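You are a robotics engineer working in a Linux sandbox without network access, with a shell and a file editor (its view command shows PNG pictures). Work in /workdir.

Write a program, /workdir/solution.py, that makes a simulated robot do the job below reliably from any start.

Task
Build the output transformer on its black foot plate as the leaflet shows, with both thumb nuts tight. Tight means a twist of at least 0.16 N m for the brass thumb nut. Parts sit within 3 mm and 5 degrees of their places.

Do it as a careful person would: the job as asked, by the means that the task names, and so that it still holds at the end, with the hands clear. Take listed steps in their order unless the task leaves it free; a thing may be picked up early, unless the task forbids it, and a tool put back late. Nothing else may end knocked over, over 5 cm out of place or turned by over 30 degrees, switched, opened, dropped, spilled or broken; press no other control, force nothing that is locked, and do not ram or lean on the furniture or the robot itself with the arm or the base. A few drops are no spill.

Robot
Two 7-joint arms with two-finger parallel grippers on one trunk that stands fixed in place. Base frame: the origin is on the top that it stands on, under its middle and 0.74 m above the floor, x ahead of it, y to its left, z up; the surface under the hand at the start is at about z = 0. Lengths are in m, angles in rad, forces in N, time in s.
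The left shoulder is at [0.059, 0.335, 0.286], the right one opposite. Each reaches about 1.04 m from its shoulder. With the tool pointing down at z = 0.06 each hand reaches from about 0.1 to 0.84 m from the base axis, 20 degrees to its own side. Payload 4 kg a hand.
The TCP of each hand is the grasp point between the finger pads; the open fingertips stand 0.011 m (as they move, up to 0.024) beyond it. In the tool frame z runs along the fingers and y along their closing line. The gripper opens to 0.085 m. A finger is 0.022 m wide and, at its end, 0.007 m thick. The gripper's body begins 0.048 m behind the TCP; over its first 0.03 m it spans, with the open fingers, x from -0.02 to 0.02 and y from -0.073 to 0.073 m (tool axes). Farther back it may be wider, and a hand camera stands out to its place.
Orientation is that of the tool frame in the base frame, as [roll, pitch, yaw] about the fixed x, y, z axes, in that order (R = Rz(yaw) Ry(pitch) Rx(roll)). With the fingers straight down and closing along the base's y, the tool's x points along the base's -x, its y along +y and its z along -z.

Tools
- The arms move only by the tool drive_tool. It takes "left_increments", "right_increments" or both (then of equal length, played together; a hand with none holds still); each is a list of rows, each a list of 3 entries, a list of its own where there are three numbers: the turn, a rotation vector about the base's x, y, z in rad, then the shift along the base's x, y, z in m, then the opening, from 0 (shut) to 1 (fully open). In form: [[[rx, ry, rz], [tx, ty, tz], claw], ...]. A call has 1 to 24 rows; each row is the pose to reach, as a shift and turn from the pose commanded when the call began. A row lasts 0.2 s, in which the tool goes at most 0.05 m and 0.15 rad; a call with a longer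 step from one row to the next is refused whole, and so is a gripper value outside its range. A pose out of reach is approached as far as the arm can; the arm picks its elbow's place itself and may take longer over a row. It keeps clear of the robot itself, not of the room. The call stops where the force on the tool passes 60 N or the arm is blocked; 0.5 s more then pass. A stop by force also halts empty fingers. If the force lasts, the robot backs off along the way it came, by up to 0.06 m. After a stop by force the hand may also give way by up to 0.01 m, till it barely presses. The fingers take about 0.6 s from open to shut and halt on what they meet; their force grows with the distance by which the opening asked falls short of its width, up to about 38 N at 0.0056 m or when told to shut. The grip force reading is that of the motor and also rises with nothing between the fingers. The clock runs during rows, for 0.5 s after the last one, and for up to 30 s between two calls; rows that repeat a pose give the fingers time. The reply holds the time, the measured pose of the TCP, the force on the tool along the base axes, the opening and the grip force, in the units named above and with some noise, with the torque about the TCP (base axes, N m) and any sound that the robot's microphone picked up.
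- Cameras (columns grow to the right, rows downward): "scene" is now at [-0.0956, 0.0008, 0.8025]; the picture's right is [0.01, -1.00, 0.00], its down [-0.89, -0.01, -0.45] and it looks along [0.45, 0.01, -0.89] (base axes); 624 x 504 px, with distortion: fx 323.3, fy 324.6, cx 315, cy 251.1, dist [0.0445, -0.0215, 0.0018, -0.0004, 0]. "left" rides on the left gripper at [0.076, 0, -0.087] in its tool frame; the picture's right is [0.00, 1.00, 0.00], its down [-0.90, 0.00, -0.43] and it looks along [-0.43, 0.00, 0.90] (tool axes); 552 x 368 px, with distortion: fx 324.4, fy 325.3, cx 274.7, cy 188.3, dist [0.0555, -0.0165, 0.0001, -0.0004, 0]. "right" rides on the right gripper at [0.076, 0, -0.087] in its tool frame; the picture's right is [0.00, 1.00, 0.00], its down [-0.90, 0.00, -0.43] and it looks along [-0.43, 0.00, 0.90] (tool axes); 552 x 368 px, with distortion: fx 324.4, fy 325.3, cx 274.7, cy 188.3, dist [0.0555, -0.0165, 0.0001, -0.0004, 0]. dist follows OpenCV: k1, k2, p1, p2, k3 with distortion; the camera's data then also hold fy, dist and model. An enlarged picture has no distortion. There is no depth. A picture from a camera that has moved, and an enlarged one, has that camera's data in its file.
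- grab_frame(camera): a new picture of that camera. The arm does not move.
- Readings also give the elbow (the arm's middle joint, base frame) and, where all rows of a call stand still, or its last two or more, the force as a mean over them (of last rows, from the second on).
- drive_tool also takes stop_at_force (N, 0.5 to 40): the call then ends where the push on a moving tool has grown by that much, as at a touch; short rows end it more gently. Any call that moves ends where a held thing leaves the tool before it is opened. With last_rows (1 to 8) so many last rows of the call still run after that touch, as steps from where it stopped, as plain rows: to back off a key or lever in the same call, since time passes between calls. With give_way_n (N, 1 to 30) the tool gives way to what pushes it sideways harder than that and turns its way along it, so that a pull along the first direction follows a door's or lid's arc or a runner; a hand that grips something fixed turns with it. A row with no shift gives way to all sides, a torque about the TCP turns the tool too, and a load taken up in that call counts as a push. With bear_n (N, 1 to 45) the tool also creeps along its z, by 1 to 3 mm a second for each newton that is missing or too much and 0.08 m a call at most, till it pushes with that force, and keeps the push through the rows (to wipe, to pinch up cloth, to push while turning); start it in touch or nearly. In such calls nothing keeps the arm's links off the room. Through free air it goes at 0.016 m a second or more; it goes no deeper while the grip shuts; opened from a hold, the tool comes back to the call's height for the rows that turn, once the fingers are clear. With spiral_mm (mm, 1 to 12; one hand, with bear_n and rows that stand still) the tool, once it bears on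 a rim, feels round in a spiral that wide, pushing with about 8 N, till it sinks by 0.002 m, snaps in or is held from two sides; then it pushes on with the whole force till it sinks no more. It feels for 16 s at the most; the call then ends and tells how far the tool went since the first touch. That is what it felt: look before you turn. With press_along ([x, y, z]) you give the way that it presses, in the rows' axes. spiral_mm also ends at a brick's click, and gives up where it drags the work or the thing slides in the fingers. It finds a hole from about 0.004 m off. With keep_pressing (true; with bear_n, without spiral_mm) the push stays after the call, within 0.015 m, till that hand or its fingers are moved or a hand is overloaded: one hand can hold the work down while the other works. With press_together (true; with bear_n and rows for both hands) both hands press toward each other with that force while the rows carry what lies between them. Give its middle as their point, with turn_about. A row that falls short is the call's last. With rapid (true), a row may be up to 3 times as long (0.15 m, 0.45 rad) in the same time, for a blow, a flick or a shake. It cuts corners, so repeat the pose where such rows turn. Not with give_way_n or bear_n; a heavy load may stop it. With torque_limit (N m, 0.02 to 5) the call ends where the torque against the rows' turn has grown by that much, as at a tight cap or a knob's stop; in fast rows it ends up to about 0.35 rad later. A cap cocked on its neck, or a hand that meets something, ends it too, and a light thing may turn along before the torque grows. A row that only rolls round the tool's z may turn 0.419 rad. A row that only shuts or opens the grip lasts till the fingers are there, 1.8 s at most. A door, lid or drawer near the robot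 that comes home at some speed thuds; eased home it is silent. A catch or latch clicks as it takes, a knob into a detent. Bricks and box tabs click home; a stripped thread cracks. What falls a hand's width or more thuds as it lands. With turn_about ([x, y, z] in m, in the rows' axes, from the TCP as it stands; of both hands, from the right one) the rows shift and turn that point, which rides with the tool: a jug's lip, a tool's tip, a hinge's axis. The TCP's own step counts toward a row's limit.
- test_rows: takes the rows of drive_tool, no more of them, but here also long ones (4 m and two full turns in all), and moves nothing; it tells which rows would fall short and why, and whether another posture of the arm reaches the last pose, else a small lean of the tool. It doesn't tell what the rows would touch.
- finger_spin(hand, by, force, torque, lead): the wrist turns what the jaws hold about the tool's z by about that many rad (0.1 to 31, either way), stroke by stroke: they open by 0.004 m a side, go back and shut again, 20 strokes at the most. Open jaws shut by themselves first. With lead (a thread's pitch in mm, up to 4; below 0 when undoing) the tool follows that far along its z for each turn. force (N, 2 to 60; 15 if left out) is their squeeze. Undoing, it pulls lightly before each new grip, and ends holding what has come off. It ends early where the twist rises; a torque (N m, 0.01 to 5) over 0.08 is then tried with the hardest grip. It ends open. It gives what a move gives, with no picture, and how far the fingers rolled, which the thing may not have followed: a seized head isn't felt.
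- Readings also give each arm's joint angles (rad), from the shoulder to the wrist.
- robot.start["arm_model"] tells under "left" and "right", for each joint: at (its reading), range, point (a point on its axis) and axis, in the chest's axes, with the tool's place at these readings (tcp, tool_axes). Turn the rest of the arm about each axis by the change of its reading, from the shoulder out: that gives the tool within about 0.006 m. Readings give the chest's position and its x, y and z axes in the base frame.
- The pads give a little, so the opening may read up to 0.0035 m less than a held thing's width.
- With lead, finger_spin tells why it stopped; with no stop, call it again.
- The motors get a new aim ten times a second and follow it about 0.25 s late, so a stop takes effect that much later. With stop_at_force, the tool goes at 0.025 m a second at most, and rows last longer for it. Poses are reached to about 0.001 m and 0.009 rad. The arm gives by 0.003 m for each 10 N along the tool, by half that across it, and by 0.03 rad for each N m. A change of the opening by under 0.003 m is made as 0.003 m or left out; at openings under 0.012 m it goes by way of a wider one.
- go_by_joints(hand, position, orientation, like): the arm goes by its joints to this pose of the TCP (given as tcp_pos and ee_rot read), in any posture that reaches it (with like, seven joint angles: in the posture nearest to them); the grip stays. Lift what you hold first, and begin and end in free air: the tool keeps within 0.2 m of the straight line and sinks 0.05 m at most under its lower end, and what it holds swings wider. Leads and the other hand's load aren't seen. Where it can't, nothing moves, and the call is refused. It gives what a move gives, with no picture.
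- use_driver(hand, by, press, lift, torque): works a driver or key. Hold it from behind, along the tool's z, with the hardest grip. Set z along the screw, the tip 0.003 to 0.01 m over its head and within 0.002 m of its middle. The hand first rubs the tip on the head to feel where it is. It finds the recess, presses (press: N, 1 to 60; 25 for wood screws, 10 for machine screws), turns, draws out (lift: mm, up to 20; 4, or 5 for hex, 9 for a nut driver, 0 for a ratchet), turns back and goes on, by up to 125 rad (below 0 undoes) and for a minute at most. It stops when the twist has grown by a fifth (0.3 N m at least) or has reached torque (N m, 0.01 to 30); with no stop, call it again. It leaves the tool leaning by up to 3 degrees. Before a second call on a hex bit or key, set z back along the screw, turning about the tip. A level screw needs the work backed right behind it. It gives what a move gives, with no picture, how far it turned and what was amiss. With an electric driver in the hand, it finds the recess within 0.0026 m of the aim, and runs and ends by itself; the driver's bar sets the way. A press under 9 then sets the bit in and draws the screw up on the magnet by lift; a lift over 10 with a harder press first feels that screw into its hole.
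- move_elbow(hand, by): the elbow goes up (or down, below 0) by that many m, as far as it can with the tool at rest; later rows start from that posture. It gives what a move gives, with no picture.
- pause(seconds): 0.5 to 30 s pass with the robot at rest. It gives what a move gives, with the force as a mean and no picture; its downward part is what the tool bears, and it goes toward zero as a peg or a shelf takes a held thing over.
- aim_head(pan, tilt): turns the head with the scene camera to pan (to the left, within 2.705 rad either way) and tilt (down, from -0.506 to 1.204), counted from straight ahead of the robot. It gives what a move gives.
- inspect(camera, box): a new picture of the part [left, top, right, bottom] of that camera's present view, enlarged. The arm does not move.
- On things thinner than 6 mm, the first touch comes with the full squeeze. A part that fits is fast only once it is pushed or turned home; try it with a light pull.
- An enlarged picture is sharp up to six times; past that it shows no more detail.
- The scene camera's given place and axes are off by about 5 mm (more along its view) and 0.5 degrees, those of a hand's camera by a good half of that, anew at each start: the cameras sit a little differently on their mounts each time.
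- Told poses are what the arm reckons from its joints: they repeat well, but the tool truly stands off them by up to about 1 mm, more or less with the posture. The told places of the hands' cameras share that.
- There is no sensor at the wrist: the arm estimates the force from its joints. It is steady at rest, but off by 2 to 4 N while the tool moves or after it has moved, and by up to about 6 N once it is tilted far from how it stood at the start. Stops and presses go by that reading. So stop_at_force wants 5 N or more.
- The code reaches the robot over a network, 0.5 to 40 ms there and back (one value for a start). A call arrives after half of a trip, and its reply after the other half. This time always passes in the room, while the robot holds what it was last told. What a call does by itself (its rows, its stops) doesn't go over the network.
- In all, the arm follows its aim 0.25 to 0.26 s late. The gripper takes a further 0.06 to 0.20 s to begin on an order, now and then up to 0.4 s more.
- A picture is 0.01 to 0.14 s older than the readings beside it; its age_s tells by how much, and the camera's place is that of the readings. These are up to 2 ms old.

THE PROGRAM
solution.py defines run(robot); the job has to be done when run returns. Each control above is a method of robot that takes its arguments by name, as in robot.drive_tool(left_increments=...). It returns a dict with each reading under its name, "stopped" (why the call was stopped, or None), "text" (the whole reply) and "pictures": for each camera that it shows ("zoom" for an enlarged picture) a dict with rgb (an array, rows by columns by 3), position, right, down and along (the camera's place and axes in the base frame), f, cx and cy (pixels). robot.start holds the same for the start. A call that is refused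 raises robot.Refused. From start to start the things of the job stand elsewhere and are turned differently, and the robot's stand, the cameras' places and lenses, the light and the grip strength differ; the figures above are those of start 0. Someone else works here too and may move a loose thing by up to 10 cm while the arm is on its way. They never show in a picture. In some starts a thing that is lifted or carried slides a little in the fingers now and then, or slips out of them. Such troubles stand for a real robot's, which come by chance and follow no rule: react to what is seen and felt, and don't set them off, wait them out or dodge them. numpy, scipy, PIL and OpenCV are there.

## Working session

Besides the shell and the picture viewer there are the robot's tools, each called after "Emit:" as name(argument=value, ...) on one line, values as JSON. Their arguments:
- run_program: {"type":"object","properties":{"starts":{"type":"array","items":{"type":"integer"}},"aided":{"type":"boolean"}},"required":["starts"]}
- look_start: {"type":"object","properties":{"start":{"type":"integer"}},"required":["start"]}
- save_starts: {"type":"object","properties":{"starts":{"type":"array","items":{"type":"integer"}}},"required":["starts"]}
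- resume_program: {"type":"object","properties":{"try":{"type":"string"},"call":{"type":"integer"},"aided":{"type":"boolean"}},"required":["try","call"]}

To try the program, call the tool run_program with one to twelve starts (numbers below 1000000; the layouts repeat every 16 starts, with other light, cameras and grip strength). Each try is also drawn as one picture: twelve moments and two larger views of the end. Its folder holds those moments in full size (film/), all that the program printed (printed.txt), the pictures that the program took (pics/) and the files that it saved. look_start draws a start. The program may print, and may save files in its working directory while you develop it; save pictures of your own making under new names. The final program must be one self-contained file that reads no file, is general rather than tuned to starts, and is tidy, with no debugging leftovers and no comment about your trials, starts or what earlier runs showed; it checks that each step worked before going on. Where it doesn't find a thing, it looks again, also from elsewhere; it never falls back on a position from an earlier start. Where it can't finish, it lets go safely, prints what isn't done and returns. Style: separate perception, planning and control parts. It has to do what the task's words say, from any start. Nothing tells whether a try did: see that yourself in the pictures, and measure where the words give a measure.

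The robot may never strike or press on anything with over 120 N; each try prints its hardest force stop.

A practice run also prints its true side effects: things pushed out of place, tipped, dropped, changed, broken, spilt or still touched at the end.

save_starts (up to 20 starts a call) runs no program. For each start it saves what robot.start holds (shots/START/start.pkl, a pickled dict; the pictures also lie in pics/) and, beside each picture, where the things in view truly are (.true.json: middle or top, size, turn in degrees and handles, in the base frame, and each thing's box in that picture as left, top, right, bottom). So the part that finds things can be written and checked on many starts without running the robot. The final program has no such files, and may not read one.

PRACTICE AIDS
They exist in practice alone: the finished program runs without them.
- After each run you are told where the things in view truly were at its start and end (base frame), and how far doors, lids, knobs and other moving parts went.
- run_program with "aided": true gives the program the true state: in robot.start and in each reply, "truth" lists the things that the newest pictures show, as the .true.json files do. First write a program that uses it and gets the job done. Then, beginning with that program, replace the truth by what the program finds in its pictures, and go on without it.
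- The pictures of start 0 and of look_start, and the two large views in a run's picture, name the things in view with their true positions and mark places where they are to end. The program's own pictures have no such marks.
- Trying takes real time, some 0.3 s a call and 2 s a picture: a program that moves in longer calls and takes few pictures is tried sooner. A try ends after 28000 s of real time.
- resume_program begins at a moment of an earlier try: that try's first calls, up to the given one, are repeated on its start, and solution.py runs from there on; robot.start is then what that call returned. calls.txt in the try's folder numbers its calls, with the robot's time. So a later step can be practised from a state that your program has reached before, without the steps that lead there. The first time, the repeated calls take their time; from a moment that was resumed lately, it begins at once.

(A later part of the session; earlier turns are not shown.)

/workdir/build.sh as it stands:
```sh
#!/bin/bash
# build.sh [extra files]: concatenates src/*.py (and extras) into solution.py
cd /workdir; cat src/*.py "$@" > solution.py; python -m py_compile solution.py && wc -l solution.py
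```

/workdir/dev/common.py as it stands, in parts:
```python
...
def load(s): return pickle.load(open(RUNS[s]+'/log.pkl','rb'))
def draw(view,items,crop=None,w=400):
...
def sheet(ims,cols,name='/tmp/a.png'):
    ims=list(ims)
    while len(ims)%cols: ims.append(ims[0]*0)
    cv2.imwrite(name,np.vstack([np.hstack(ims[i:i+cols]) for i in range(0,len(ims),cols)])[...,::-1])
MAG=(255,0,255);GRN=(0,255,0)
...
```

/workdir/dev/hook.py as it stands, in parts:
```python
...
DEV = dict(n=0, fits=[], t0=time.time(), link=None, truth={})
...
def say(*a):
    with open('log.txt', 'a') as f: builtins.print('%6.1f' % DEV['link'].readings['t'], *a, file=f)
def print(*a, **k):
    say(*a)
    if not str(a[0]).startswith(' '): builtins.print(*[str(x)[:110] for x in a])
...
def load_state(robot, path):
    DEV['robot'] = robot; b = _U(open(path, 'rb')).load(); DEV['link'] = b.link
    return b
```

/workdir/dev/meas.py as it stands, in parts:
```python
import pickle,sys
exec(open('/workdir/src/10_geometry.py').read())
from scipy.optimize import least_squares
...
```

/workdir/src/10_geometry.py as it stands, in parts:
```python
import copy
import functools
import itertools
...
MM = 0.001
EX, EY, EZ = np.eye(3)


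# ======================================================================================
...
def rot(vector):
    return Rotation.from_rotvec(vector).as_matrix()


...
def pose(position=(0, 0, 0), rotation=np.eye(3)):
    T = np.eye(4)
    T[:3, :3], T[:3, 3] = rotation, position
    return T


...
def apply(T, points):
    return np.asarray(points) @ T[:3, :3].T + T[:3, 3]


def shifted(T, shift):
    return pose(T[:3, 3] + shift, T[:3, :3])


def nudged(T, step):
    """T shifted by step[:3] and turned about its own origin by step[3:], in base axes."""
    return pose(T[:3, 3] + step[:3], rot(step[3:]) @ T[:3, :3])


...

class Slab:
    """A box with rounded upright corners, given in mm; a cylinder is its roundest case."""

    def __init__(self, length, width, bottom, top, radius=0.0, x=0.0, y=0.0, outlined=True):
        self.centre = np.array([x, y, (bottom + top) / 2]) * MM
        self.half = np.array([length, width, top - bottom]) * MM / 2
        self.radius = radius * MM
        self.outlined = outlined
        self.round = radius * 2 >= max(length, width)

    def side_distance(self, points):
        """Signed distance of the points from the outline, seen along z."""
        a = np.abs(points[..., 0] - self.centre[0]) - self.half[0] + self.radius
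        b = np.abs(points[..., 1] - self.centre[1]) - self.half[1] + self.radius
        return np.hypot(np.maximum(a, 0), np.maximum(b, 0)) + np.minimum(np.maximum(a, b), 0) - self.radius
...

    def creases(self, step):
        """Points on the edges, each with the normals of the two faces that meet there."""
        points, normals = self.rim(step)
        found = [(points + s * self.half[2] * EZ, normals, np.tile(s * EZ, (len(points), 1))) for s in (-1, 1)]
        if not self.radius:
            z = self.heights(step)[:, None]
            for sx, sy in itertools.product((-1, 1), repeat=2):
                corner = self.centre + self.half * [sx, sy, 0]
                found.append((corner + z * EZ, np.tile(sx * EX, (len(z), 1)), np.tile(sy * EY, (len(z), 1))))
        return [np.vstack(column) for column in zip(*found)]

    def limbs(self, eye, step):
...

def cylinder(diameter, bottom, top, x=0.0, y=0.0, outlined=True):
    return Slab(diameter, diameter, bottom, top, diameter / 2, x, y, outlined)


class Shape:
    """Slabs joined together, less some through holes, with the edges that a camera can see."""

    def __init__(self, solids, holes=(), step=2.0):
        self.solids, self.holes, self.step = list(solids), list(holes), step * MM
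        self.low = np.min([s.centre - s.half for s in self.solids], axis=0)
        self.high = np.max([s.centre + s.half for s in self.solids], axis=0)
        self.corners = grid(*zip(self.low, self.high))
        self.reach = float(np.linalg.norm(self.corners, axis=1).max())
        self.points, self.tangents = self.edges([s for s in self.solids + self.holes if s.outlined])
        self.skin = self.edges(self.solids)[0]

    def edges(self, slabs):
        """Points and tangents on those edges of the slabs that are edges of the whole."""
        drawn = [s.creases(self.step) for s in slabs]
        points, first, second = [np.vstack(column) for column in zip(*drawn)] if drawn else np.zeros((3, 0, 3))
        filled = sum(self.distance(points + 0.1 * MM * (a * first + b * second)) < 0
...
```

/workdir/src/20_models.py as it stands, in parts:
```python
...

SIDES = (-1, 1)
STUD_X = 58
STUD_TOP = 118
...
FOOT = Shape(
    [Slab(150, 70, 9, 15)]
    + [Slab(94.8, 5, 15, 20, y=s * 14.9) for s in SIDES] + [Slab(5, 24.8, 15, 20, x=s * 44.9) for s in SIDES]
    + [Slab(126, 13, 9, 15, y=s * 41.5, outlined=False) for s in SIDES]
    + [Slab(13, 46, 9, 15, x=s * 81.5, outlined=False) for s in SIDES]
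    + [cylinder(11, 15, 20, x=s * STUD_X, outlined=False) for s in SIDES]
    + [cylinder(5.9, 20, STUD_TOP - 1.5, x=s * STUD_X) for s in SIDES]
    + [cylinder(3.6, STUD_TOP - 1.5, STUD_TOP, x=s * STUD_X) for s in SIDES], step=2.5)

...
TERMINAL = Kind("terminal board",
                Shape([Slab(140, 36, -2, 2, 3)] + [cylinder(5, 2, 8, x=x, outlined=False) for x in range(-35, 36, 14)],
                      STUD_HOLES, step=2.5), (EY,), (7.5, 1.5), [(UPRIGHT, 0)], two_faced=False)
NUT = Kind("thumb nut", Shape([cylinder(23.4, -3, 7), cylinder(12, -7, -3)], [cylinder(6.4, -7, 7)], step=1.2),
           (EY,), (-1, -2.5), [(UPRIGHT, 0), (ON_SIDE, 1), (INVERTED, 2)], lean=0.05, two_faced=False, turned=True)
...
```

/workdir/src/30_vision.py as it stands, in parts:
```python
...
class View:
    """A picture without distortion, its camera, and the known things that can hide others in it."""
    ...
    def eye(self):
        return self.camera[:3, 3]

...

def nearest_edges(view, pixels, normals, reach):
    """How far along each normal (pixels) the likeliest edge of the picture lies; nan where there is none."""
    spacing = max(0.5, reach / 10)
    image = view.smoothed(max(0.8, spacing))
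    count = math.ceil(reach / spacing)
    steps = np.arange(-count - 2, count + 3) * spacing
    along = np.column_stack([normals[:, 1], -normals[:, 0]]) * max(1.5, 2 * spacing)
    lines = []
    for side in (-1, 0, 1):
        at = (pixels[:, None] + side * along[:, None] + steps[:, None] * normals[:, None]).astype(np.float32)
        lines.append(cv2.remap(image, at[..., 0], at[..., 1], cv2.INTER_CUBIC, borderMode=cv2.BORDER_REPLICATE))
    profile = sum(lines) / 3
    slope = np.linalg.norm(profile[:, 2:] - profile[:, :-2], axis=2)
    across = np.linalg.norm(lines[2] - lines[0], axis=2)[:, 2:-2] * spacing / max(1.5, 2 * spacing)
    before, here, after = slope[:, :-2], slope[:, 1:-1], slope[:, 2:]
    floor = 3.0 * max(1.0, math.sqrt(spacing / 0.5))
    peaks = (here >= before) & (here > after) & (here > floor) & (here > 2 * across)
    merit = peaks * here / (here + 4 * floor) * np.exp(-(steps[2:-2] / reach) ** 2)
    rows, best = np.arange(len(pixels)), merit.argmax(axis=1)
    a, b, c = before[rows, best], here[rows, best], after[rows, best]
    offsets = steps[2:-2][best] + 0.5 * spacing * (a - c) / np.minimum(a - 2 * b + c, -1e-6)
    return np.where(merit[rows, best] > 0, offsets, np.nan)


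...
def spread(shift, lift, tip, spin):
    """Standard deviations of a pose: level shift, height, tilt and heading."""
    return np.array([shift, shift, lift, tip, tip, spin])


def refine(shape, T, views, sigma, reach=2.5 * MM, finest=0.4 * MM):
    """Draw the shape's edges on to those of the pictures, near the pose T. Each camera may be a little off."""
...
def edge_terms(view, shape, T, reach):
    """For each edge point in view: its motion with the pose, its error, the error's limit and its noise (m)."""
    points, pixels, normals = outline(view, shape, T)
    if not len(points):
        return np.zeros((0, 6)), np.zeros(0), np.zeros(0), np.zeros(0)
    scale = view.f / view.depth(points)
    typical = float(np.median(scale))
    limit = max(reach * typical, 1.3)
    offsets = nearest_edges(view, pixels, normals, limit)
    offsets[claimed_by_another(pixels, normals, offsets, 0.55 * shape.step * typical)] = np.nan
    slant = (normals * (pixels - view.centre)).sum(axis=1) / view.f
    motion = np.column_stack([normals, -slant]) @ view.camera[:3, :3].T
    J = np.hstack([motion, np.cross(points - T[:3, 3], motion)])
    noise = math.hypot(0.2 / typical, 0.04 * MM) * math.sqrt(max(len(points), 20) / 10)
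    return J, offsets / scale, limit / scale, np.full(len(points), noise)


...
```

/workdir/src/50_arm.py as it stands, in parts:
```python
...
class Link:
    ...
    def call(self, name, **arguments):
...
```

Emit:
resume_program(try="014_start2", call=502)

```text
start 2: the program ran to its end; ended at 959 s after 128 calls; force stops 0; side effects: none; picture: runs/015_start2/film.png
truly, at the start (base frame, m): three-legged core middle [0.353, 0.342, 0.033], turned -46.0 degrees; insulating washer middle [0.275, -0.267, 0.024], turned -90.0 degrees; red coil middle [0.41, 0.205, 0.015], turned 94.0 degrees; insulating washer middle [0.36, -0.267, 0.024], turned -90.0 degrees; yellow coil middle [0.441, 0.336, 0.01], turned 69.0 degrees; insulating washer middle [0.445, -0.267, 0.024], turned -90.0 degrees; red coil middle [0.324, 0.17, 0.015], turned -12.0 degrees; core bar middle [0.21, 0.118, 0.014], turned -1.0 degrees; steel clamp middle [0.435, 0.085, 0.022], turned -90.0 degrees; ceramic spacer middle [0.237, 0.039, 0.017], turned 67.0 degrees; ceramic spacer middle [0.245, -0.119, 0.017], turned -36.0 degrees; brown terminal board middle [0.435, -0.095, 0.028], turned -90.0 degrees; brass thumb nut middle [0.488, 0.103, 0.016], turned -44.0 degrees; brass thumb nut middle [0.327, -0.164, 0.016], turned -105.0 degrees; black foot plate middle [0.3, -0.005, 0.063], turned -90.0 degrees; transformer kit board middle [0.36, -0.005, 0.012], turned -90.0 degrees
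truly, at the end (base frame, m): three-legged core middle [0.3, -0.005, 0.043], turned -90.0 degrees; red coil middle [0.3, -0.005, 0.064], turned 90.0 degrees; yellow coil middle [0.3, -0.005, 0.05], turned 90.0 degrees; red coil middle [0.299, -0.005, 0.037], turned -90.0 degrees; steel clamp middle [0.3, -0.005, 0.088], turned -90.0 degrees; brown terminal board middle [0.3, -0.003, 0.114], turned -90.0 degrees; brass thumb nut middle [0.488, 0.103, 0.016], turned -44.0 degrees; brass thumb nut middle [0.3, 0.054, 0.115], turned 18.0 degrees; black foot plate middle [0.3, -0.004, 0.063], turned -90.0 degrees; transformer kit board middle [0.36, -0.005, 0.012], turned -90.0 degrees; transformer leaflet middle [0.645, 0.011, 0.133], turned -91.0 degrees; bulged capacitor middle [0.25, 0.41, 0.035], turned -90.0 degrees; small plywood block middle [0.25, 0.41, 0.009], turned -90.0 degrees
```

```bash
cd /workdir && cat runs/015_start2/log.txt | cut -c1-420
```

```text
 744.2 left_gripper_force: 0.0
left_joint angles: [-0.086, -0.202, 0.012, 1.452, 0.002, 1.199, 0.532]
left_elbow: [-0.025, 0.3281, 0.698]
right_tcp_pos: [0.3005, 0.0524, 0.1413]
right_ee_rot: [3.135, 0.031, -1.351]
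right_ft_force: [-0.3, 1.8, -1.4]
right_mean force: [-0.37, 1.83, -1.3]
right_moment: [-0.1, -0.11, -0.08]
right_grip_width: 0.0353
right_gripper_force: 0.1
right_joint angles: [1.365, 0.55, 0.555, 1.773, -0.393, 0.913, -1.986]
right_elbow: [0.1118, -0.113, 0.6431]
chest position: [-0.0, 0.0002, 0.2861]
chest axes: [[1.0, 0.0, 0.0], [0.0, 1.0, 0.0], [0.0, 0.0, 1.0]]
head pan, tilt: [0.099, 1.15]
fingers rolled: 7.749
strokes: 5
stopped: the twist at the wrist rose to the torque asked for
 744.2 ['stopped', 'text', 't', 'chest position', 'chest axes', 'head pan, tilt', 'fingers rolled', 'strokes', 'pictures', 'arm_model']
 756.7      [1] finger_spin r  [300.2  52.4 141.1] F [0.7, 2.1, -0.6] w 0.0355 q3 0.66 the twist at the wrist rose to the torque asked for
 756.7 the twist at the wrist rose to the torque asked for | ight_moment: [-0.2, -0.02, -0.09]
right_grip_width: 0.0355
right_gripper_force: 0.0
right_joint angles: [1.433, 0.567, 0.658, 1.784, -0.461, 0.925, -2.328]
right_elbow: [0.0981, -0.1041, 0.639]
chest position: [-0.0, 0.0002, 0.2861]
chest axes: [[1.0, 0.0, 0.0], [0.0, 1.0, 0.0], [0.0, 0.0, 1.0]]
head pan, tilt: [0.099, 1.15]
fingers rolled: 0.209
strokes: 2
stopped: the twist at the wrist rose to the torque asked for
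 784.9 probe -1 0.021:-0.05 0.043:-0.11 0.063:0.02 0.079:0.01 0.105:0.00 0.123:-0.05 0.142:-0.12 0.163:0.01 0.180:0.06 0.202:-0.03 0.222:0.04 0.241:-0.11 0.264:-0.02 0.285:0.05
 809.5      [33] finger_spin r  [299.7  52.9 140.2] F [-0.2, 1.4, -0.2] w 0.0355 q3 0.39 the twist at the wrist rose to the torque asked for
 809.5 0.25 the twist at the wrist rose to the torque asked for | ht_joint angles: [1.251, 0.525, 0.393, 1.775, -0.302, 0.88, -1.63]
right_elbow: [0.132, -0.1291, 0.649]
chest position: [-0.0, 0.0002, 0.2861]
chest axes: [[1.0, 0.0, 0.0], [0.0, 1.0, 0.0], [0.0, 0.0, 1.0]]
head pan, tilt: [0.099, 1.15]
fingers rolled: 1.222
strokes: 3
stopped: the twist at the wrist rose to the torque asked for
 830.4 probe -1 0.021:-0.03 0.040:0.03 0.061:0.06 0.080:-0.03 0.103:-0.04 0.121:-0.04 0.142:0.04 0.159:0.07 0.180:-0.06 0.201:-0.11
 850.6 0.35 None |  -0.16]
right_grip_width: 0.0355
right_gripper_force: 0.0
right_joint angles: [1.318, 0.539, 0.494, 1.775, -0.37, 0.899, -2.269]
right_elbow: [0.1211, -0.12, 0.645]
chest position: [-0.0, 0.0002, 0.2861]
chest axes: [[1.0, 0.0, 0.0], [0.0, 1.0, 0.0], [0.0, 0.0, 1.0]]
head pan, tilt: [0.099, 1.15]
fingers rolled: 3.002
strokes: 3
 871.3 probe -1 0.015:-0.04 0.037:0.01 0.058:-0.07 0.073:0.10 0.099:0.15 0.117:0.11 0.138:0.02 0.155:0.10 0.177:0.11 0.199:0.01
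 890.8 0.5 None | .04]
right_grip_width: 0.0355
right_gripper_force: 0.0
right_joint angles: [1.396, 0.571, 0.62, 1.763, -0.443, 0.946, -2.906]
right_elbow: [0.1072, -0.1041, 0.6381]
chest position: [-0.0, 0.0002, 0.2861]
chest axes: [[1.0, 0.0, 0.0], [0.0, 1.0, 0.0], [0.0, 0.0, 1.0]]
head pan, tilt: [0.099, 1.15]
fingers rolled: 3.002
strokes: 2
 911.7 probe -1 0.017:-0.10 0.040:-0.16 0.057:-0.16 0.080:-0.26 0.095:-0.13 0.118:-0.14 0.136:-0.14 0.159:-0.11 0.176:-0.15 0.199:-0.12
 937.4 0.8 None | -0.25]
right_grip_width: 0.036
right_gripper_force: 0.0
right_joint angles: [1.421, 0.585, 0.67, 1.759, -0.487, 0.969, -2.519]
right_elbow: [0.102, -0.0981, 0.6351]
chest position: [-0.0, 0.0002, 0.2861]
chest axes: [[1.0, 0.0, 0.0], [0.0, 1.0, 0.0], [0.0, 0.0, 1.0]]
head pan, tilt: [0.099, 1.15]
fingers rolled: 3.002
strokes: 3
 958.3 probe -1 0.016:-0.04 0.033:0.10 0.051:0.05 0.072:0.06 0.094:0.15 0.112:0.12 0.135:0.01 0.152:0.01 0.175:-0.03 0.192:0.12
```

```bash
cd /workdir && ls runs/015_start2/film runs/014_start2/film; python - <<'E'
import cv2,glob,numpy as np
fi=[cv2.resize(cv2.imread('runs/014_start2/fits/%03d.jpg'%i),(480,320)) for i in (172,178,179,184,185,190)]
f=cv2.imread('runs/015_start2/film.png'); print(f.shape)
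cv2.imwrite('/tmp/a.png',np.vstack([np.hstack(fi[:3]),np.hstack(fi[3:]),cv2.resize(f[600:],(1440,450))]))
E
```

```text
runs/014_start2/film:
00_0s.png
01_44s.png
02_72s.png
03_112s.png
04_143s.png
05_199s.png
06_249s.png
07_345s.png
08_427s.png
09_620s.png
10_784s.png
11_951s.png

runs/015_start2/film:
00_0s.png
01_28s.png
02_79s.png
03_105s.png
04_151s.png
05_189s.png
06_263s.png
07_327s.png
08_452s.png
09_620s.png
10_869s.png
11_959s.png
(1000, 1280, 3)
```

View /tmp/a.png

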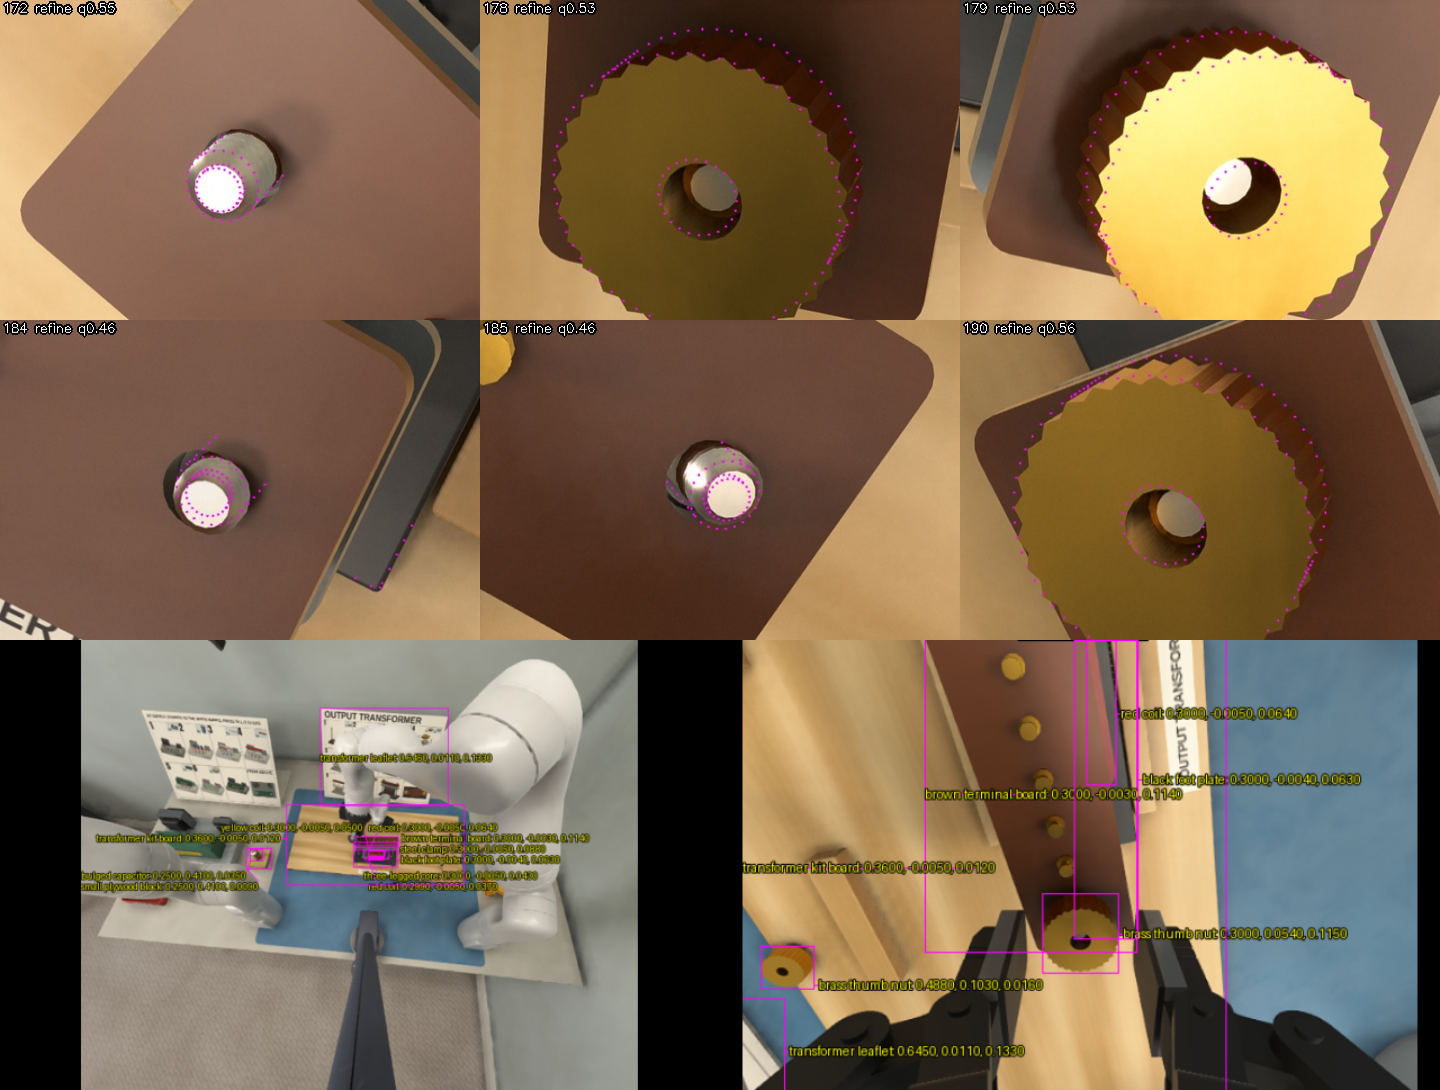

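```bash
cd /workdir && grep -n finger_spin runs/014_start2/calls.txt; cat > dev/nut.py <<'E'
def run(robot):
    b = load_state(robot, '/workdir/runs/014_start2/state_13_510.pkl'); b.link.readings = robot.start
    arm = b.arms[0]
    def truth():
        r = b.link.call('grab_frame', camera='left')
        return [(t['name'][:8], t['centre'][2], t['yaw'], t.get('tilt')) for t in r['truth'] if t['name'] in ('brass thumb nut', 'brown terminal board')]
    def spin(by, tq):
        r = b.link.call('finger_spin', hand='left', by=by, force=20, torque=tq, lead=math.copysign(1.0, by))
        extra = {k: v for k, v in r.items() if not k.startswith(('left', 'right', 'chest', 'head')) and k not in ('text', 'pictures', 'truth', 't', 'arm_model')}
        say('SPIN', by, tq, extra, 'z', r['left_tcp_pos'][2], 'w', r['left_grip_width'], truth())
    say(truth()); say(robot.start['fingers rolled'], robot.start['strokes'])
    spin(0.5, 0.25); spin(0.5, 0.25)
    spin(-3.0, 0.6)
    for tq in (0.05, 0.1, 0.15, 0.2, 0.25, 0.3, 0.35, 0.45, 0.6):
        spin(4.0, tq)
    spin(-2.0, 0.1); spin(-2.0, 0.15); spin(-2.0, 0.2); spin(-2.0, 0.3)
E
./build.sh dev/hook.py dev/nut.py
```

```text
500:500 620.1 s finger_spin
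501:501 691.1 s finger_spin
502:502 744.2 s finger_spin
539:539 847.6 s finger_spin
540:540 907.1 s finger_spin
541:541 944.6 s finger_spin
1538 solution.py
```

Emit:
resume_program(try="014_start2", call=541, aided=true)

```text
start 2: the program ran to its end; ended at 1185 s after 33 calls; force stops 0; side effects: none; picture: runs/016_start2/film.png
truly, at the start (base frame, m): three-legged core middle [0.353, 0.342, 0.033], turned -46.0 degrees; insulating washer middle [0.275, -0.267, 0.024], turned -90.0 degrees; red coil middle [0.41, 0.205, 0.015], turned 94.0 degrees; insulating washer middle [0.36, -0.267, 0.024], turned -90.0 degrees; yellow coil middle [0.441, 0.336, 0.01], turned 69.0 degrees; insulating washer middle [0.445, -0.267, 0.024], turned -90.0 degrees; red coil middle [0.324, 0.17, 0.015], turned -12.0 degrees; core bar middle [0.21, 0.118, 0.014], turned -1.0 degrees; steel clamp middle [0.435, 0.085, 0.022], turned -90.0 degrees; ceramic spacer middle [0.237, 0.039, 0.017], turned 67.0 degrees; ceramic spacer middle [0.245, -0.119, 0.017], turned -36.0 degrees; brown terminal board middle [0.435, -0.095, 0.028], turned -90.0 degrees; brass thumb nut middle [0.488, 0.103, 0.016], turned -44.0 degrees; brass thumb nut middle [0.327, -0.164, 0.016], turned -105.0 degrees; black foot plate middle [0.3, -0.005, 0.063], turned -90.0 degrees; transformer kit board middle [0.36, -0.005, 0.012], turned -90.0 degrees
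truly, at the end (base frame, m): three-legged core middle [0.3, -0.006, 0.043], turned -90.0 degrees; insulating washer middle [0.3, -0.005, 0.03], turned -90.0 degrees; red coil middle [0.3, -0.006, 0.064], turned 90.0 degrees; insulating washer middle [0.3, -0.006, 0.043], turned -90.0 degrees; yellow coil middle [0.3, -0.006, 0.05], turned 90.0 degrees; insulating washer middle [0.3, -0.006, 0.057], turned -90.0 degrees; red coil middle [0.299, -0.006, 0.037], turned -91.0 degrees; steel clamp middle [0.301, -0.005, 0.084], turned -90.0 degrees; brown terminal board middle [0.3, -0.005, 0.11], turned -90.0 degrees; brass thumb nut middle [0.3, -0.063, 0.116], turned 23.0 degrees; brass thumb nut middle [0.301, 0.053, 0.116], turned 148.0 degrees; black foot plate middle [0.3, -0.005, 0.063], turned -90.0 degrees; transformer kit board middle [0.36, -0.005, 0.012], turned -90.0 degrees; transformer leaflet middle [0.645, 0.011, 0.133], turned -91.0 degrees; yellow duster middle [0.295, -0.456, 0.018], its own corners [[0.342, -0.43, 0.001], [0.383, -0.507, 0.012], [0.207, -0.463, 0.001], [0.188, -0.382, 0.002]], 24% lying open
```

```bash
cd /workdir && cat runs/016_start2/log.txt | grep -v '\] finger_spin' | cut -c1-330
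```

```text
 944.6 [('brown te', 0.11, -91.0, 0), ('brass th', 0.116, 116.0, 0), ('brass th', 0.116, 148.0, 0)]
 944.6 3.264 4
 951.0 SPIN 0.5 0.25 {'stopped': None, 'fingers rolled': 0.506, 'strokes': 1} z 0.1412 w 0.0353 [('brown te', 0.11, -91.0, 0), ('brass th', 0.116, 88.0, 0), ('brass th', 0.116, 148.0, 0)]
 957.7 SPIN 0.5 0.25 {'stopped': None, 'fingers rolled': 0.506, 'strokes': 1} z 0.1411 w 0.0355 [('brown te', 0.11, -91.0, 0), ('brass th', 0.116, 60.0, 0), ('brass th', 0.116, 148.0, 0)]
 969.4 SPIN -3.0 0.6 {'stopped': None, 'fingers rolled': -3.002, 'strokes': 2} z 0.1416 w 0.0353 [('brown te', 0.11, -90.0, 0), ('brass th', 0.117, -131.0, 0), ('brass th', 0.116, 148.0, 0)]
 980.5 SPIN 4.0 0.05 {'stopped': 'the twist at the wrist rose to the torque asked for', 'fingers rolled': 0.0, 'strokes': 2} z 0.1415 w 0.0355 [('brown te', 0.11, -90.0, 0), ('brass th', 0.117, -132.0, 0), ('brass th', 0.116, 148.0, 0)]
 991.5 SPIN 4.0 0.1 {'stopped': 'the twist at the wrist rose to the torque asked for', 'fingers rolled': 0.0, 'strokes': 2} z 0.1415 w 0.0355 [('brown te', 0.11, -90.0, 0), ('brass th', 0.117, -133.0, 0), ('brass th', 0.116, 148.0, 0)]
1003.0 SPIN 4.0 0.15 {'stopped': 'the twist at the wrist rose to the torque asked for', 'fingers rolled': 0.035, 'strokes': 2} z 0.1414 w 0.0355 [('brown te', 0.11, -90.0, 0), ('brass th', 0.117, -145.0, 0), ('brass th', 0.116, 148.0, 0)]
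1014.6 SPIN 4.0 0.2 {'stopped': None, 'fingers rolled': 3.997, 'strokes': 2} z 0.1411 w 0.0355 [('brown te', 0.11, -91.0, 0), ('brass th', 0.116, -8.0, 0), ('brass th', 0.116, 148.0, 0)]
1025.6 SPIN 4.0 0.25 {'stopped': 'the twist at the wrist rose to the torque asked for', 'fingers rolled': 0.017, 'strokes': 2} z 0.1411 w 0.0355 [('brown te', 0.11, -91.0, 0), ('brass th', 0.116, -17.0, 0), ('brass th', 0.116, 148.0, 0)]
1037.4 SPIN 4.0 0.3 {'stopped': 'the twist at the wrist rose to the torque asked for', 'fingers rolled': 0.035, 'strokes': 2} z 0.1408 w 0.0355 [('brown te', 0.11, -91.0, 0), ('brass th', 0.116, -27.0, 0), ('brass th', 0.116, 148.0, 0)]
1081.7 SPIN 4.0 0.35 {'stopped': 'the twist at the wrist rose to the torque asked for', 'fingers rolled': 3.543, 'strokes': 5} z 0.1414 w 0.0355 [('brown te', 0.109, -91.0, 0), ('brass th', 0.116, -91.0, 0), ('brass th', 0.116, 148.0, 0)]
1110.2 SPIN 4.0 0.45 {'stopped': 'it turns too hard, or the strokes slip, at about 0.38 N m', 'fingers rolled': 2.88, 'strokes': 4} z 0.1417 w 0.0355 [('brown te', 0.109, -91.0, 0), ('brass th', 0.116, -91.0, 0), ('brass th', 0.116, 148.0, 0)]
1138.5 SPIN 4.0 0.6 {'stopped': 'it turns too hard, or the strokes slip, at about 0.37 N m', 'fingers rolled': 2.618, 'strokes': 4} z 0.1422 w 0.036 [('brown te', 0.109, -90.0, 0), ('brass th', 0.116, -91.0, 0), ('brass th', 0.116, 148.0, 0)]
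1149.8 SPIN -2.0 0.1 {'stopped': 'the twist at the wrist rose to the torque asked for', 'fingers rolled': 0.0, 'strokes': 2} z 0.1421 w 0.036 [('brown te', 0.109, -90.0, 0), ('brass th', 0.116, -91.0, 0), ('brass th', 0.116, 148.0, 0)]
1161.1 SPIN -2.0 0.15 {'stopped': 'the twist at the wrist rose to the torque asked for', 'fingers rolled': 0.0, 'strokes': 2} z 0.1421 w 0.036 [('brown te', 0.109, -90.0, 0), ('brass th', 0.116, -91.0, 0), ('brass th', 0.116, 148.0, 0)]
1172.8 SPIN -2.0 0.2 {'stopped': 'the twist at the wrist rose to the torque asked for', 'fingers rolled': -0.035, 'strokes': 2} z 0.1421 w 0.0365 [('brown te', 0.109, -90.0, 0), ('brass th', 0.116, -88.0, 0), ('brass th', 0.116, 148.0, 0)]
1184.6 SPIN -2.0 0.3 {'stopped': None, 'fingers rolled': -2.007, 'strokes': 2} z 0.1425 w 0.0355 [('brown te', 0.11, -90.0, 0), ('brass th', 0.116, 23.0, 0), ('brass th', 0.116, 148.0, 0)]
```

```bash
cd /workdir
python - <<'E'
p='src/10_geometry.py'; s=open(p).read()
s=s.replace('''class Slab:
    """A box with rounded upright corners, given in mm; a cylinder is its roundest case."""

    def __init__(self, length, width, bottom, top, radius=0.0, x=0.0, y=0.0, outlined=True):''','''class Slab:
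    """A box with rounded upright corners, given in mm; a cylinder is its roundest case.

    outlined: whether its edges are looked for in pictures; rims: which of its lower and upper rim are sharp
    """

    def __init__(self, length, width, bottom, top, radius=0.0, x=0.0, y=0.0, outlined=True, rims=SIDES):''')
s=s.replace("self.outlined = outlined\n","self.outlined, self.rims = outlined, rims\n")
s=s.replace("    def creases(self, step):","    def creases(self, step, rims):")
s=s.replace("np.tile(s * EZ, (len(points), 1))) for s in (-1, 1)]","np.tile(s * EZ, (len(points), 1))) for s in rims]")
s=s.replace("        return [np.vstack(column) for column in zip(*found)]\n","        return found\n")
s=s.replace('''def cylinder(diameter, bottom, top, x=0.0, y=0.0, outlined=True):
    return Slab(diameter, diameter, bottom, top, diameter / 2, x, y, outlined)''','''def cylinder(diameter, bottom, top, **options):
    return Slab(diameter, diameter, bottom, top, diameter / 2, **options)''')
s=s.replace('''    """Slabs joined together, less some through holes, with the edges that a camera can see."""

    def __init__(self, solids, holes=(), step=2.0):
        self.solids, self.holes, self.step = list(solids), list(holes), step * MM''','''    """Slabs joined together, less some through holes, with the edges that a camera can see.

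    step: the spacing of the points on its edges; grain: the size of a knurl or other detail that is left out
    """

    def __init__(self, solids, holes=(), step=2.0, grain=0.0):
        self.solids, self.holes, self.step, self.grain = list(solids), list(holes), step * MM, grain * MM''')
s=s.replace('''self.edges([s for s in self.solids + self.holes if s.outlined])
        self.skin = self.edges(self.solids)[0]

    def edges(self, slabs):
        """Points and tangents on those edges of the slabs that are edges of the whole."""
        drawn = [s.creases(self.step) for s in slabs]
''','''self.edges([(s, s.rims) for s in self.solids + self.holes if s.outlined])
        self.skin = self.edges([(s, SIDES) for s in self.solids])[0]

    def edges(self, slabs):
        """Points and tangents on those edges of the slabs (each with its rims) that are edges of the whole."""
        drawn = [crease for slab, rims in slabs for crease in slab.creases(self.step, rims)]
''')
s=s.replace("EX, EY, EZ = np.eye(3)\n","EX, EY, EZ = np.eye(3)\nSIDES = (-1, 1)\n")
s=s.replace("itertools.product((-1, 1), repeat=2)","itertools.product(SIDES, repeat=2)")
s=s.replace("import copy\n","import collections\nimport copy\n")
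open(p,'w').write(s)

p='src/30_vision.py'; s=open(p).read()
s=s.replace('''def nearest_edges(view, pixels, normals, reach):''','''def nearest_edges(view, pixels, normals, reach, grain):''')
s=s.replace("    spacing = max(0.5, reach / 10)\n","    spacing = max(0.5, reach / 10, grain)\n")
s=s.replace('''    limit = max(reach * typical, 1.3)
    offsets = nearest_edges(view, pixels, normals, limit)''','''    limit = max(reach * typical, 1.5 * shape.grain * typical, 1.3)
    offsets = nearest_edges(view, pixels, normals, limit, shape.grain * typical)''')
open(p,'w').write(s)

p='src/20_models.py'; s=open(p).read()
s=s.replace("SIDES = (-1, 1)\n","")
s=s.replace('''    + [cylinder(5.9, 20, STUD_TOP - 1.5, x=s * STUD_X) for s in SIDES]
    + [cylinder(3.6, STUD_TOP - 1.5, STUD_TOP, x=s * STUD_X) for s in SIDES], step=2.5)''','''    + [cylinder(5.9, 20, STUD_TOP - 2.5, x=s * STUD_X, rims=()) for s in SIDES]
    + [cylinder(3.7, STUD_TOP - 2.5, STUD_TOP, x=s * STUD_X, rims=(1,)) for s in SIDES], step=2.5)''')
s=s.replace("[cylinder(6.4, -7, 7)], step=1.2),","[cylinder(6.4, -7, 7)], 1.2, 0.45),")
open(p,'w').write(s)
E
cat > /tmp/n.py <<'E'
exec(open('/workdir/dev/common.py').read())
import json
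src=open('/workdir/dev/hook.py').read(); DEV={}
def pic(run,n):
    f=glob.glob(f'/workdir/runs/{run}/pics/{n:03d}_zoom.json')[0]; j=json.load(open(f)); j['rgb']=cv2.imread(f[:-5]+'.png')[...,::-1]; return j
print(open('/workdir/runs/014_start2/log.txt').read().split('cal ')[1][:70], open('/workdir/runs/014_start2/log.txt').read().split('cal ')[2][:70])
print(sorted(int(f.split('/')[-1][:3]) for f in glob.glob('/workdir/runs/014_start2/pics/*zoom.json'))[-26:])
print(json.load(open(sorted(glob.glob('/workdir/runs/014_start2/pics/*zoom.json'))[-1])))
E
python /tmp/n.py; grep inspect runs/014_start2/calls.txt | tail -24 | tr '\n' ';'
```

```text
[-0.32  0.01 -1.04 -1.94  0.19  1.51] [300.21  -5.47  -0.1 ]
  43.7    [-0.35  1.74  3.27  5.25  1.69  1.73] [299.38  -4.67   0.31]
  58.4 ST
[512, 513, 514, 515, 518, 521, 527, 529, 531, 532, 535, 537, 540, 554, 556, 561, 564, 570, 572, 574, 575, 578, 580, 582, 596, 598]
{'position': [0.3234, -0.1069, 0.2536], 'right': [-0.9404, 0.34, 0.01], 'down': [0.312, 0.8505, 0.4234], 'along': [0.1354, 0.4013, -0.9059], 'f': 1921.8, 'cx': -184.4, 'cy': 613.4, 'age_s': 0.128}
472 526.1 s inspect;473 526.2 s inspect;476 532.1 s inspect;479 538.2 s inspect;485 546.2 s inspect;487 548.4 s inspect;489 549.8 s inspect;490 550.0 s inspect;493 551.9 s inspect;495 552.8 s inspect;497 553.8 s inspect;508 749.1 s inspect;510 750.5 s inspect;515 760.4 s inspect;518 766.0 s inspect;524 773.0 s inspect;526 775.6 s inspect;528 777.1 s inspect;529 777.2 s inspect;532 779.1 s inspect;534 780.1 s inspect;536 781.1 s inspect;547 949.3 s inspect;549 951.5 s inspect;
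```

```bash
cd /workdir && df -h . | tail -1; cat >> dev/common.py <<'E'
import json
def pic(run,n):
    f=glob.glob(f'/workdir/runs/{run}*/pics/{n:03d}_*.json')[0]; j=json.load(open(f)); j['rgb']=cv2.imread(f[:-5]+'.png')[...,::-1]; return j
E
cat > /tmp/n.py <<'E'
exec(open('/workdir/dev/common.py').read())
CL=nudged(np.eye(4),np.array([-0.32,0.01,-1.04,-1.94,0.19,1.51])*1e-3); CR=nudged(np.eye(4),np.array([-0.35,1.74,3.27,5.25,1.69,1.73])*1e-3)
foot=pose([.3,-.005,0],rot(EZ*-np.pi/2)); ims=[]
for ns,C,x,nn in(((527,529),CR,-58,(554,556)),((570,572),CL,58,(596,598))):
    term=(TERMINAL.shape,foot@pose([0,0,.107]))
    vs=[View(pic('014',n),C,[term]) for n in ns]
    for d in (3.5,3.7,3.9):
        S=Shape([cylinder(5.9,20,115.5,x=x,rims=()),cylinder(d,115.5,118,x=x,rims=(1,))],step=1)
        f=refine(S,foot,vs,spread(2e-3,2e-3,.001,.001)); print(d,round(f.quality,2),f.count,f.T[:3,3]*1e3)
    f=refine(FOOT,foot,vs,spread(2e-3,1.5e-3,.003,.01)); print('FOOT',round(f.quality,2),f.count,f.T[:3,3]*1e3)
    ims+=[draw(v,[(FOOT,f.T,MAG)]) for v in vs]
    ft=refine(TERMINAL.shape,term[1],[View(pic('014',n),C) for n in ns],spread(2e-3,3e-3,.03,.02),4e-3); print('term',round(ft.quality,2),apply(ft.T,[x*1e-3,0,0])*1e3)
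    vs=[View(pic('014',n),C) for n in nn]
    fn=refine(NUT.shape,foot@pose([x*1e-3,0,.116]),vs,spread(2e-3,3e-3,.01,.02),3e-3); print('nut',round(fn.quality,2),fn.T[:3,3]*1e3)
    ims+=[draw(v,[(NUT.shape,fn.T,MAG)]) for v in vs]
sheet(ims,4)
E
python /tmp/n.py
```

```text
/dev/vda        252G  2.1G   80G   3% /
3.5 0.61 33 [300.84  -4.57   3.52]
3.7 0.48 22 [301.1   -4.61   0.1 ]
3.9 0.89 48 [300.57  -4.57   3.35]
FOOT 0.39 14 [301.15  -4.51   0.35]
term 0.5 [298.34  53.47 106.27]
nut 0.7 [299.34  54.48 114.82]
3.5 0.67 34 [301.09  -5.79   3.53]
3.7 0.65 34 [301.    -5.79   4.05]
3.9 0.78 40 [300.53  -5.63   2.35]
FOOT 0.77 34 [301.19  -5.33   3.31]
term 0.67 [298.55 -62.46 108.57]
nut 0.73 [299.8  -63.08 115.86]
```

View /tmp/a.png

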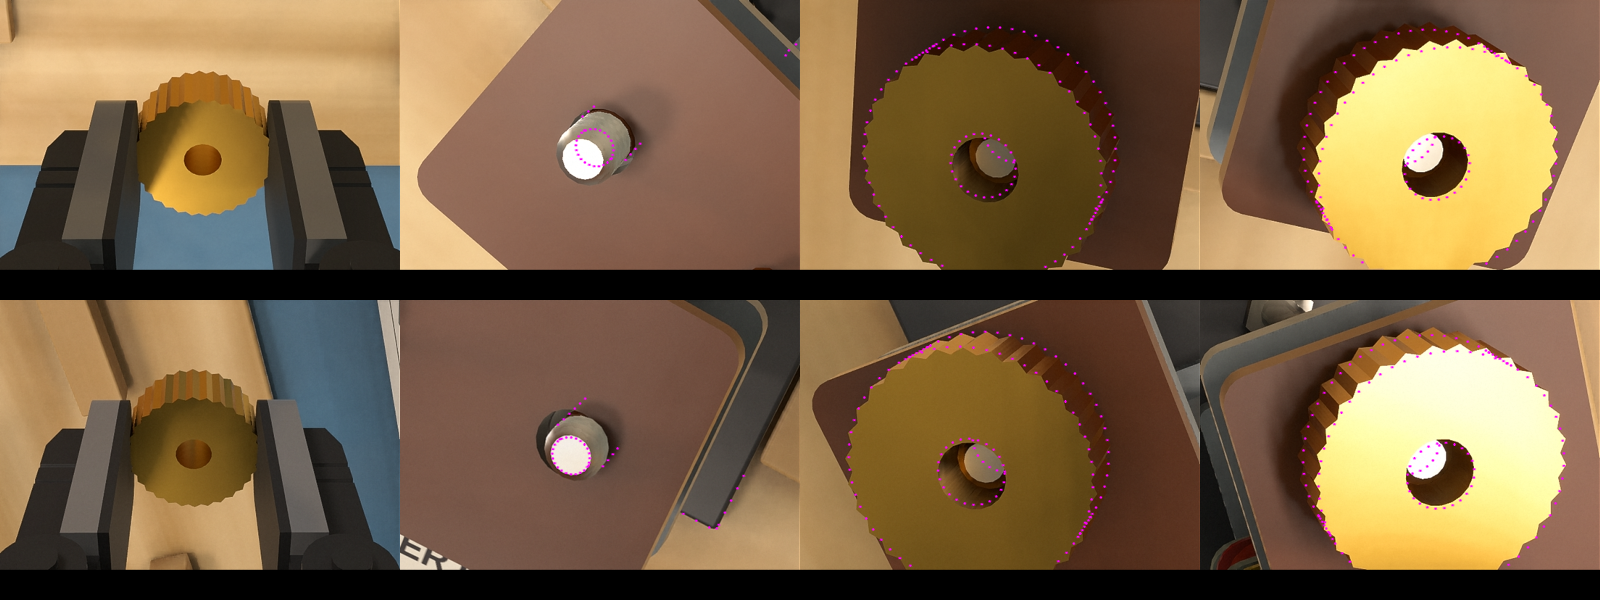

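```bash
cd /workdir && cat > /tmp/n.py <<'E'
exec(open('/workdir/dev/common.py').read())
CL=nudged(np.eye(4),np.array([-0.32,0.01,-1.04,-1.94,0.19,1.51])*1e-3); CR=nudged(np.eye(4),np.array([-0.35,1.74,3.27,5.25,1.69,1.73])*1e-3)
foot=pose([.3,-.005,0],rot(EZ*-np.pi/2)); ims=[]
TOP=Shape([cylinder(23.4,-3,7,rims=(1,)),cylinder(12,-7,-3)],[cylinder(6.4,-7,7,rims=(1,))],1.2,0.45)
for ns,C,x,nn in(((529,531),CR,-58,(554,556)),((572,574),CL,58,(596,598))):
    term=(TERMINAL.shape,foot@pose([0,0,.107]))
    vs=[View(pic('014',n),C,[term]) for n in ns]
    for d in (3.7,3.9,4.1):
      for z0 in (0,3):
        S=Shape([cylinder(5.9,20,115.5,x=x,rims=()),cylinder(d,115.5,118,x=x,rims=(1,))],step=1)
        f=refine(S,shifted(foot,EZ*z0*1e-3),vs,spread(2e-3,2e-3,.001,.001)); print(d,z0,round(f.quality,2),f.count,f.T[:3,3]*1e3)
    ims+=[draw(v,[(S,f.T,MAG)]) for v in vs]
    for z0 in (0,3):
        ft=refine(TERMINAL.shape,shifted(term[1],EZ*z0*1e-3),[View(pic('014',n),C) for n in ns],spread(2e-3,3e-3,.03,.02),4e-3); print('term',round(ft.quality,2),apply(ft.T,[x*1e-3,0,0])*1e3)
    vs=[View(pic('014',n),C) for n in nn]
    for sh in (NUT.shape,TOP):
      for z0 in (114,116,118,120):
        fn=refine(sh,foot@pose([x*1e-3,0,z0*1e-3]),vs,spread(2e-3,3e-3,.01,.02),2e-3); print('nut',z0,round(fn.quality,2),fn.T[:3,3]*1e3)
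    ims+=[draw(v,[(sh,fn.T,MAG)]) for v in vs]
sheet(ims,4)
E
python /tmp/n.py
```

```text
3.7 0 0.55 54 [299.95  -4.51   0.78]
3.7 3 0.65 72 [299.98  -4.38   3.15]
3.9 0 0.89 95 [299.98  -4.47   2.13]
3.9 3 0.87 93 [300.01  -4.48   2.33]
4.1 0 0.88 98 [299.86  -4.64   1.17]
4.1 3 0.9 99 [299.88  -4.62   1.36]
term 0.45 [299.22  52.6  108.14]
term 0.65 [300.1   53.32 110.65]
nut 114 0.69 [299.34  54.5  114.82]
nut 116 0.71 [299.36  54.43 114.88]
nut 118 0.69 [299.34  54.5  114.84]
nut 120 0.7 [299.35  54.47 114.85]
nut 114 0.8 [299.48  54.47 114.97]
nut 116 0.8 [299.48  54.47 114.98]
nut 118 0.8 [299.48  54.45 115.  ]
nut 120 0.8 [299.48  54.46 115.  ]
3.7 0 0.49 55 [300.93  -5.61   3.16]
3.7 3 0.64 67 [300.82  -5.18   1.42]
3.9 0 0.76 78 [300.73  -5.21   1.37]
3.9 3 0.77 79 [300.77  -5.19   1.56]
4.1 0 0.95 98 [300.51  -5.27   0.36]
4.1 3 0.94 97 [300.52  -5.27   0.47]
term 0.61 [299.91 -62.71 110.54]
term 0.58 [299.89 -62.73 110.43]
nut 114 0.72 [299.8  -63.08 115.8 ]
nut 116 0.73 [299.8  -63.08 115.82]
nut 118 0.71 [299.81 -63.09 115.87]
nut 120 0.71 [299.81 -63.1  115.89]
nut 114 0.79 [299.93 -63.29 116.08]
nut 116 0.79 [299.96 -63.3  116.08]
nut 118 0.78 [299.87 -63.31 116.06]
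nut 120 0.79 [299.86 -63.31 116.08]
```

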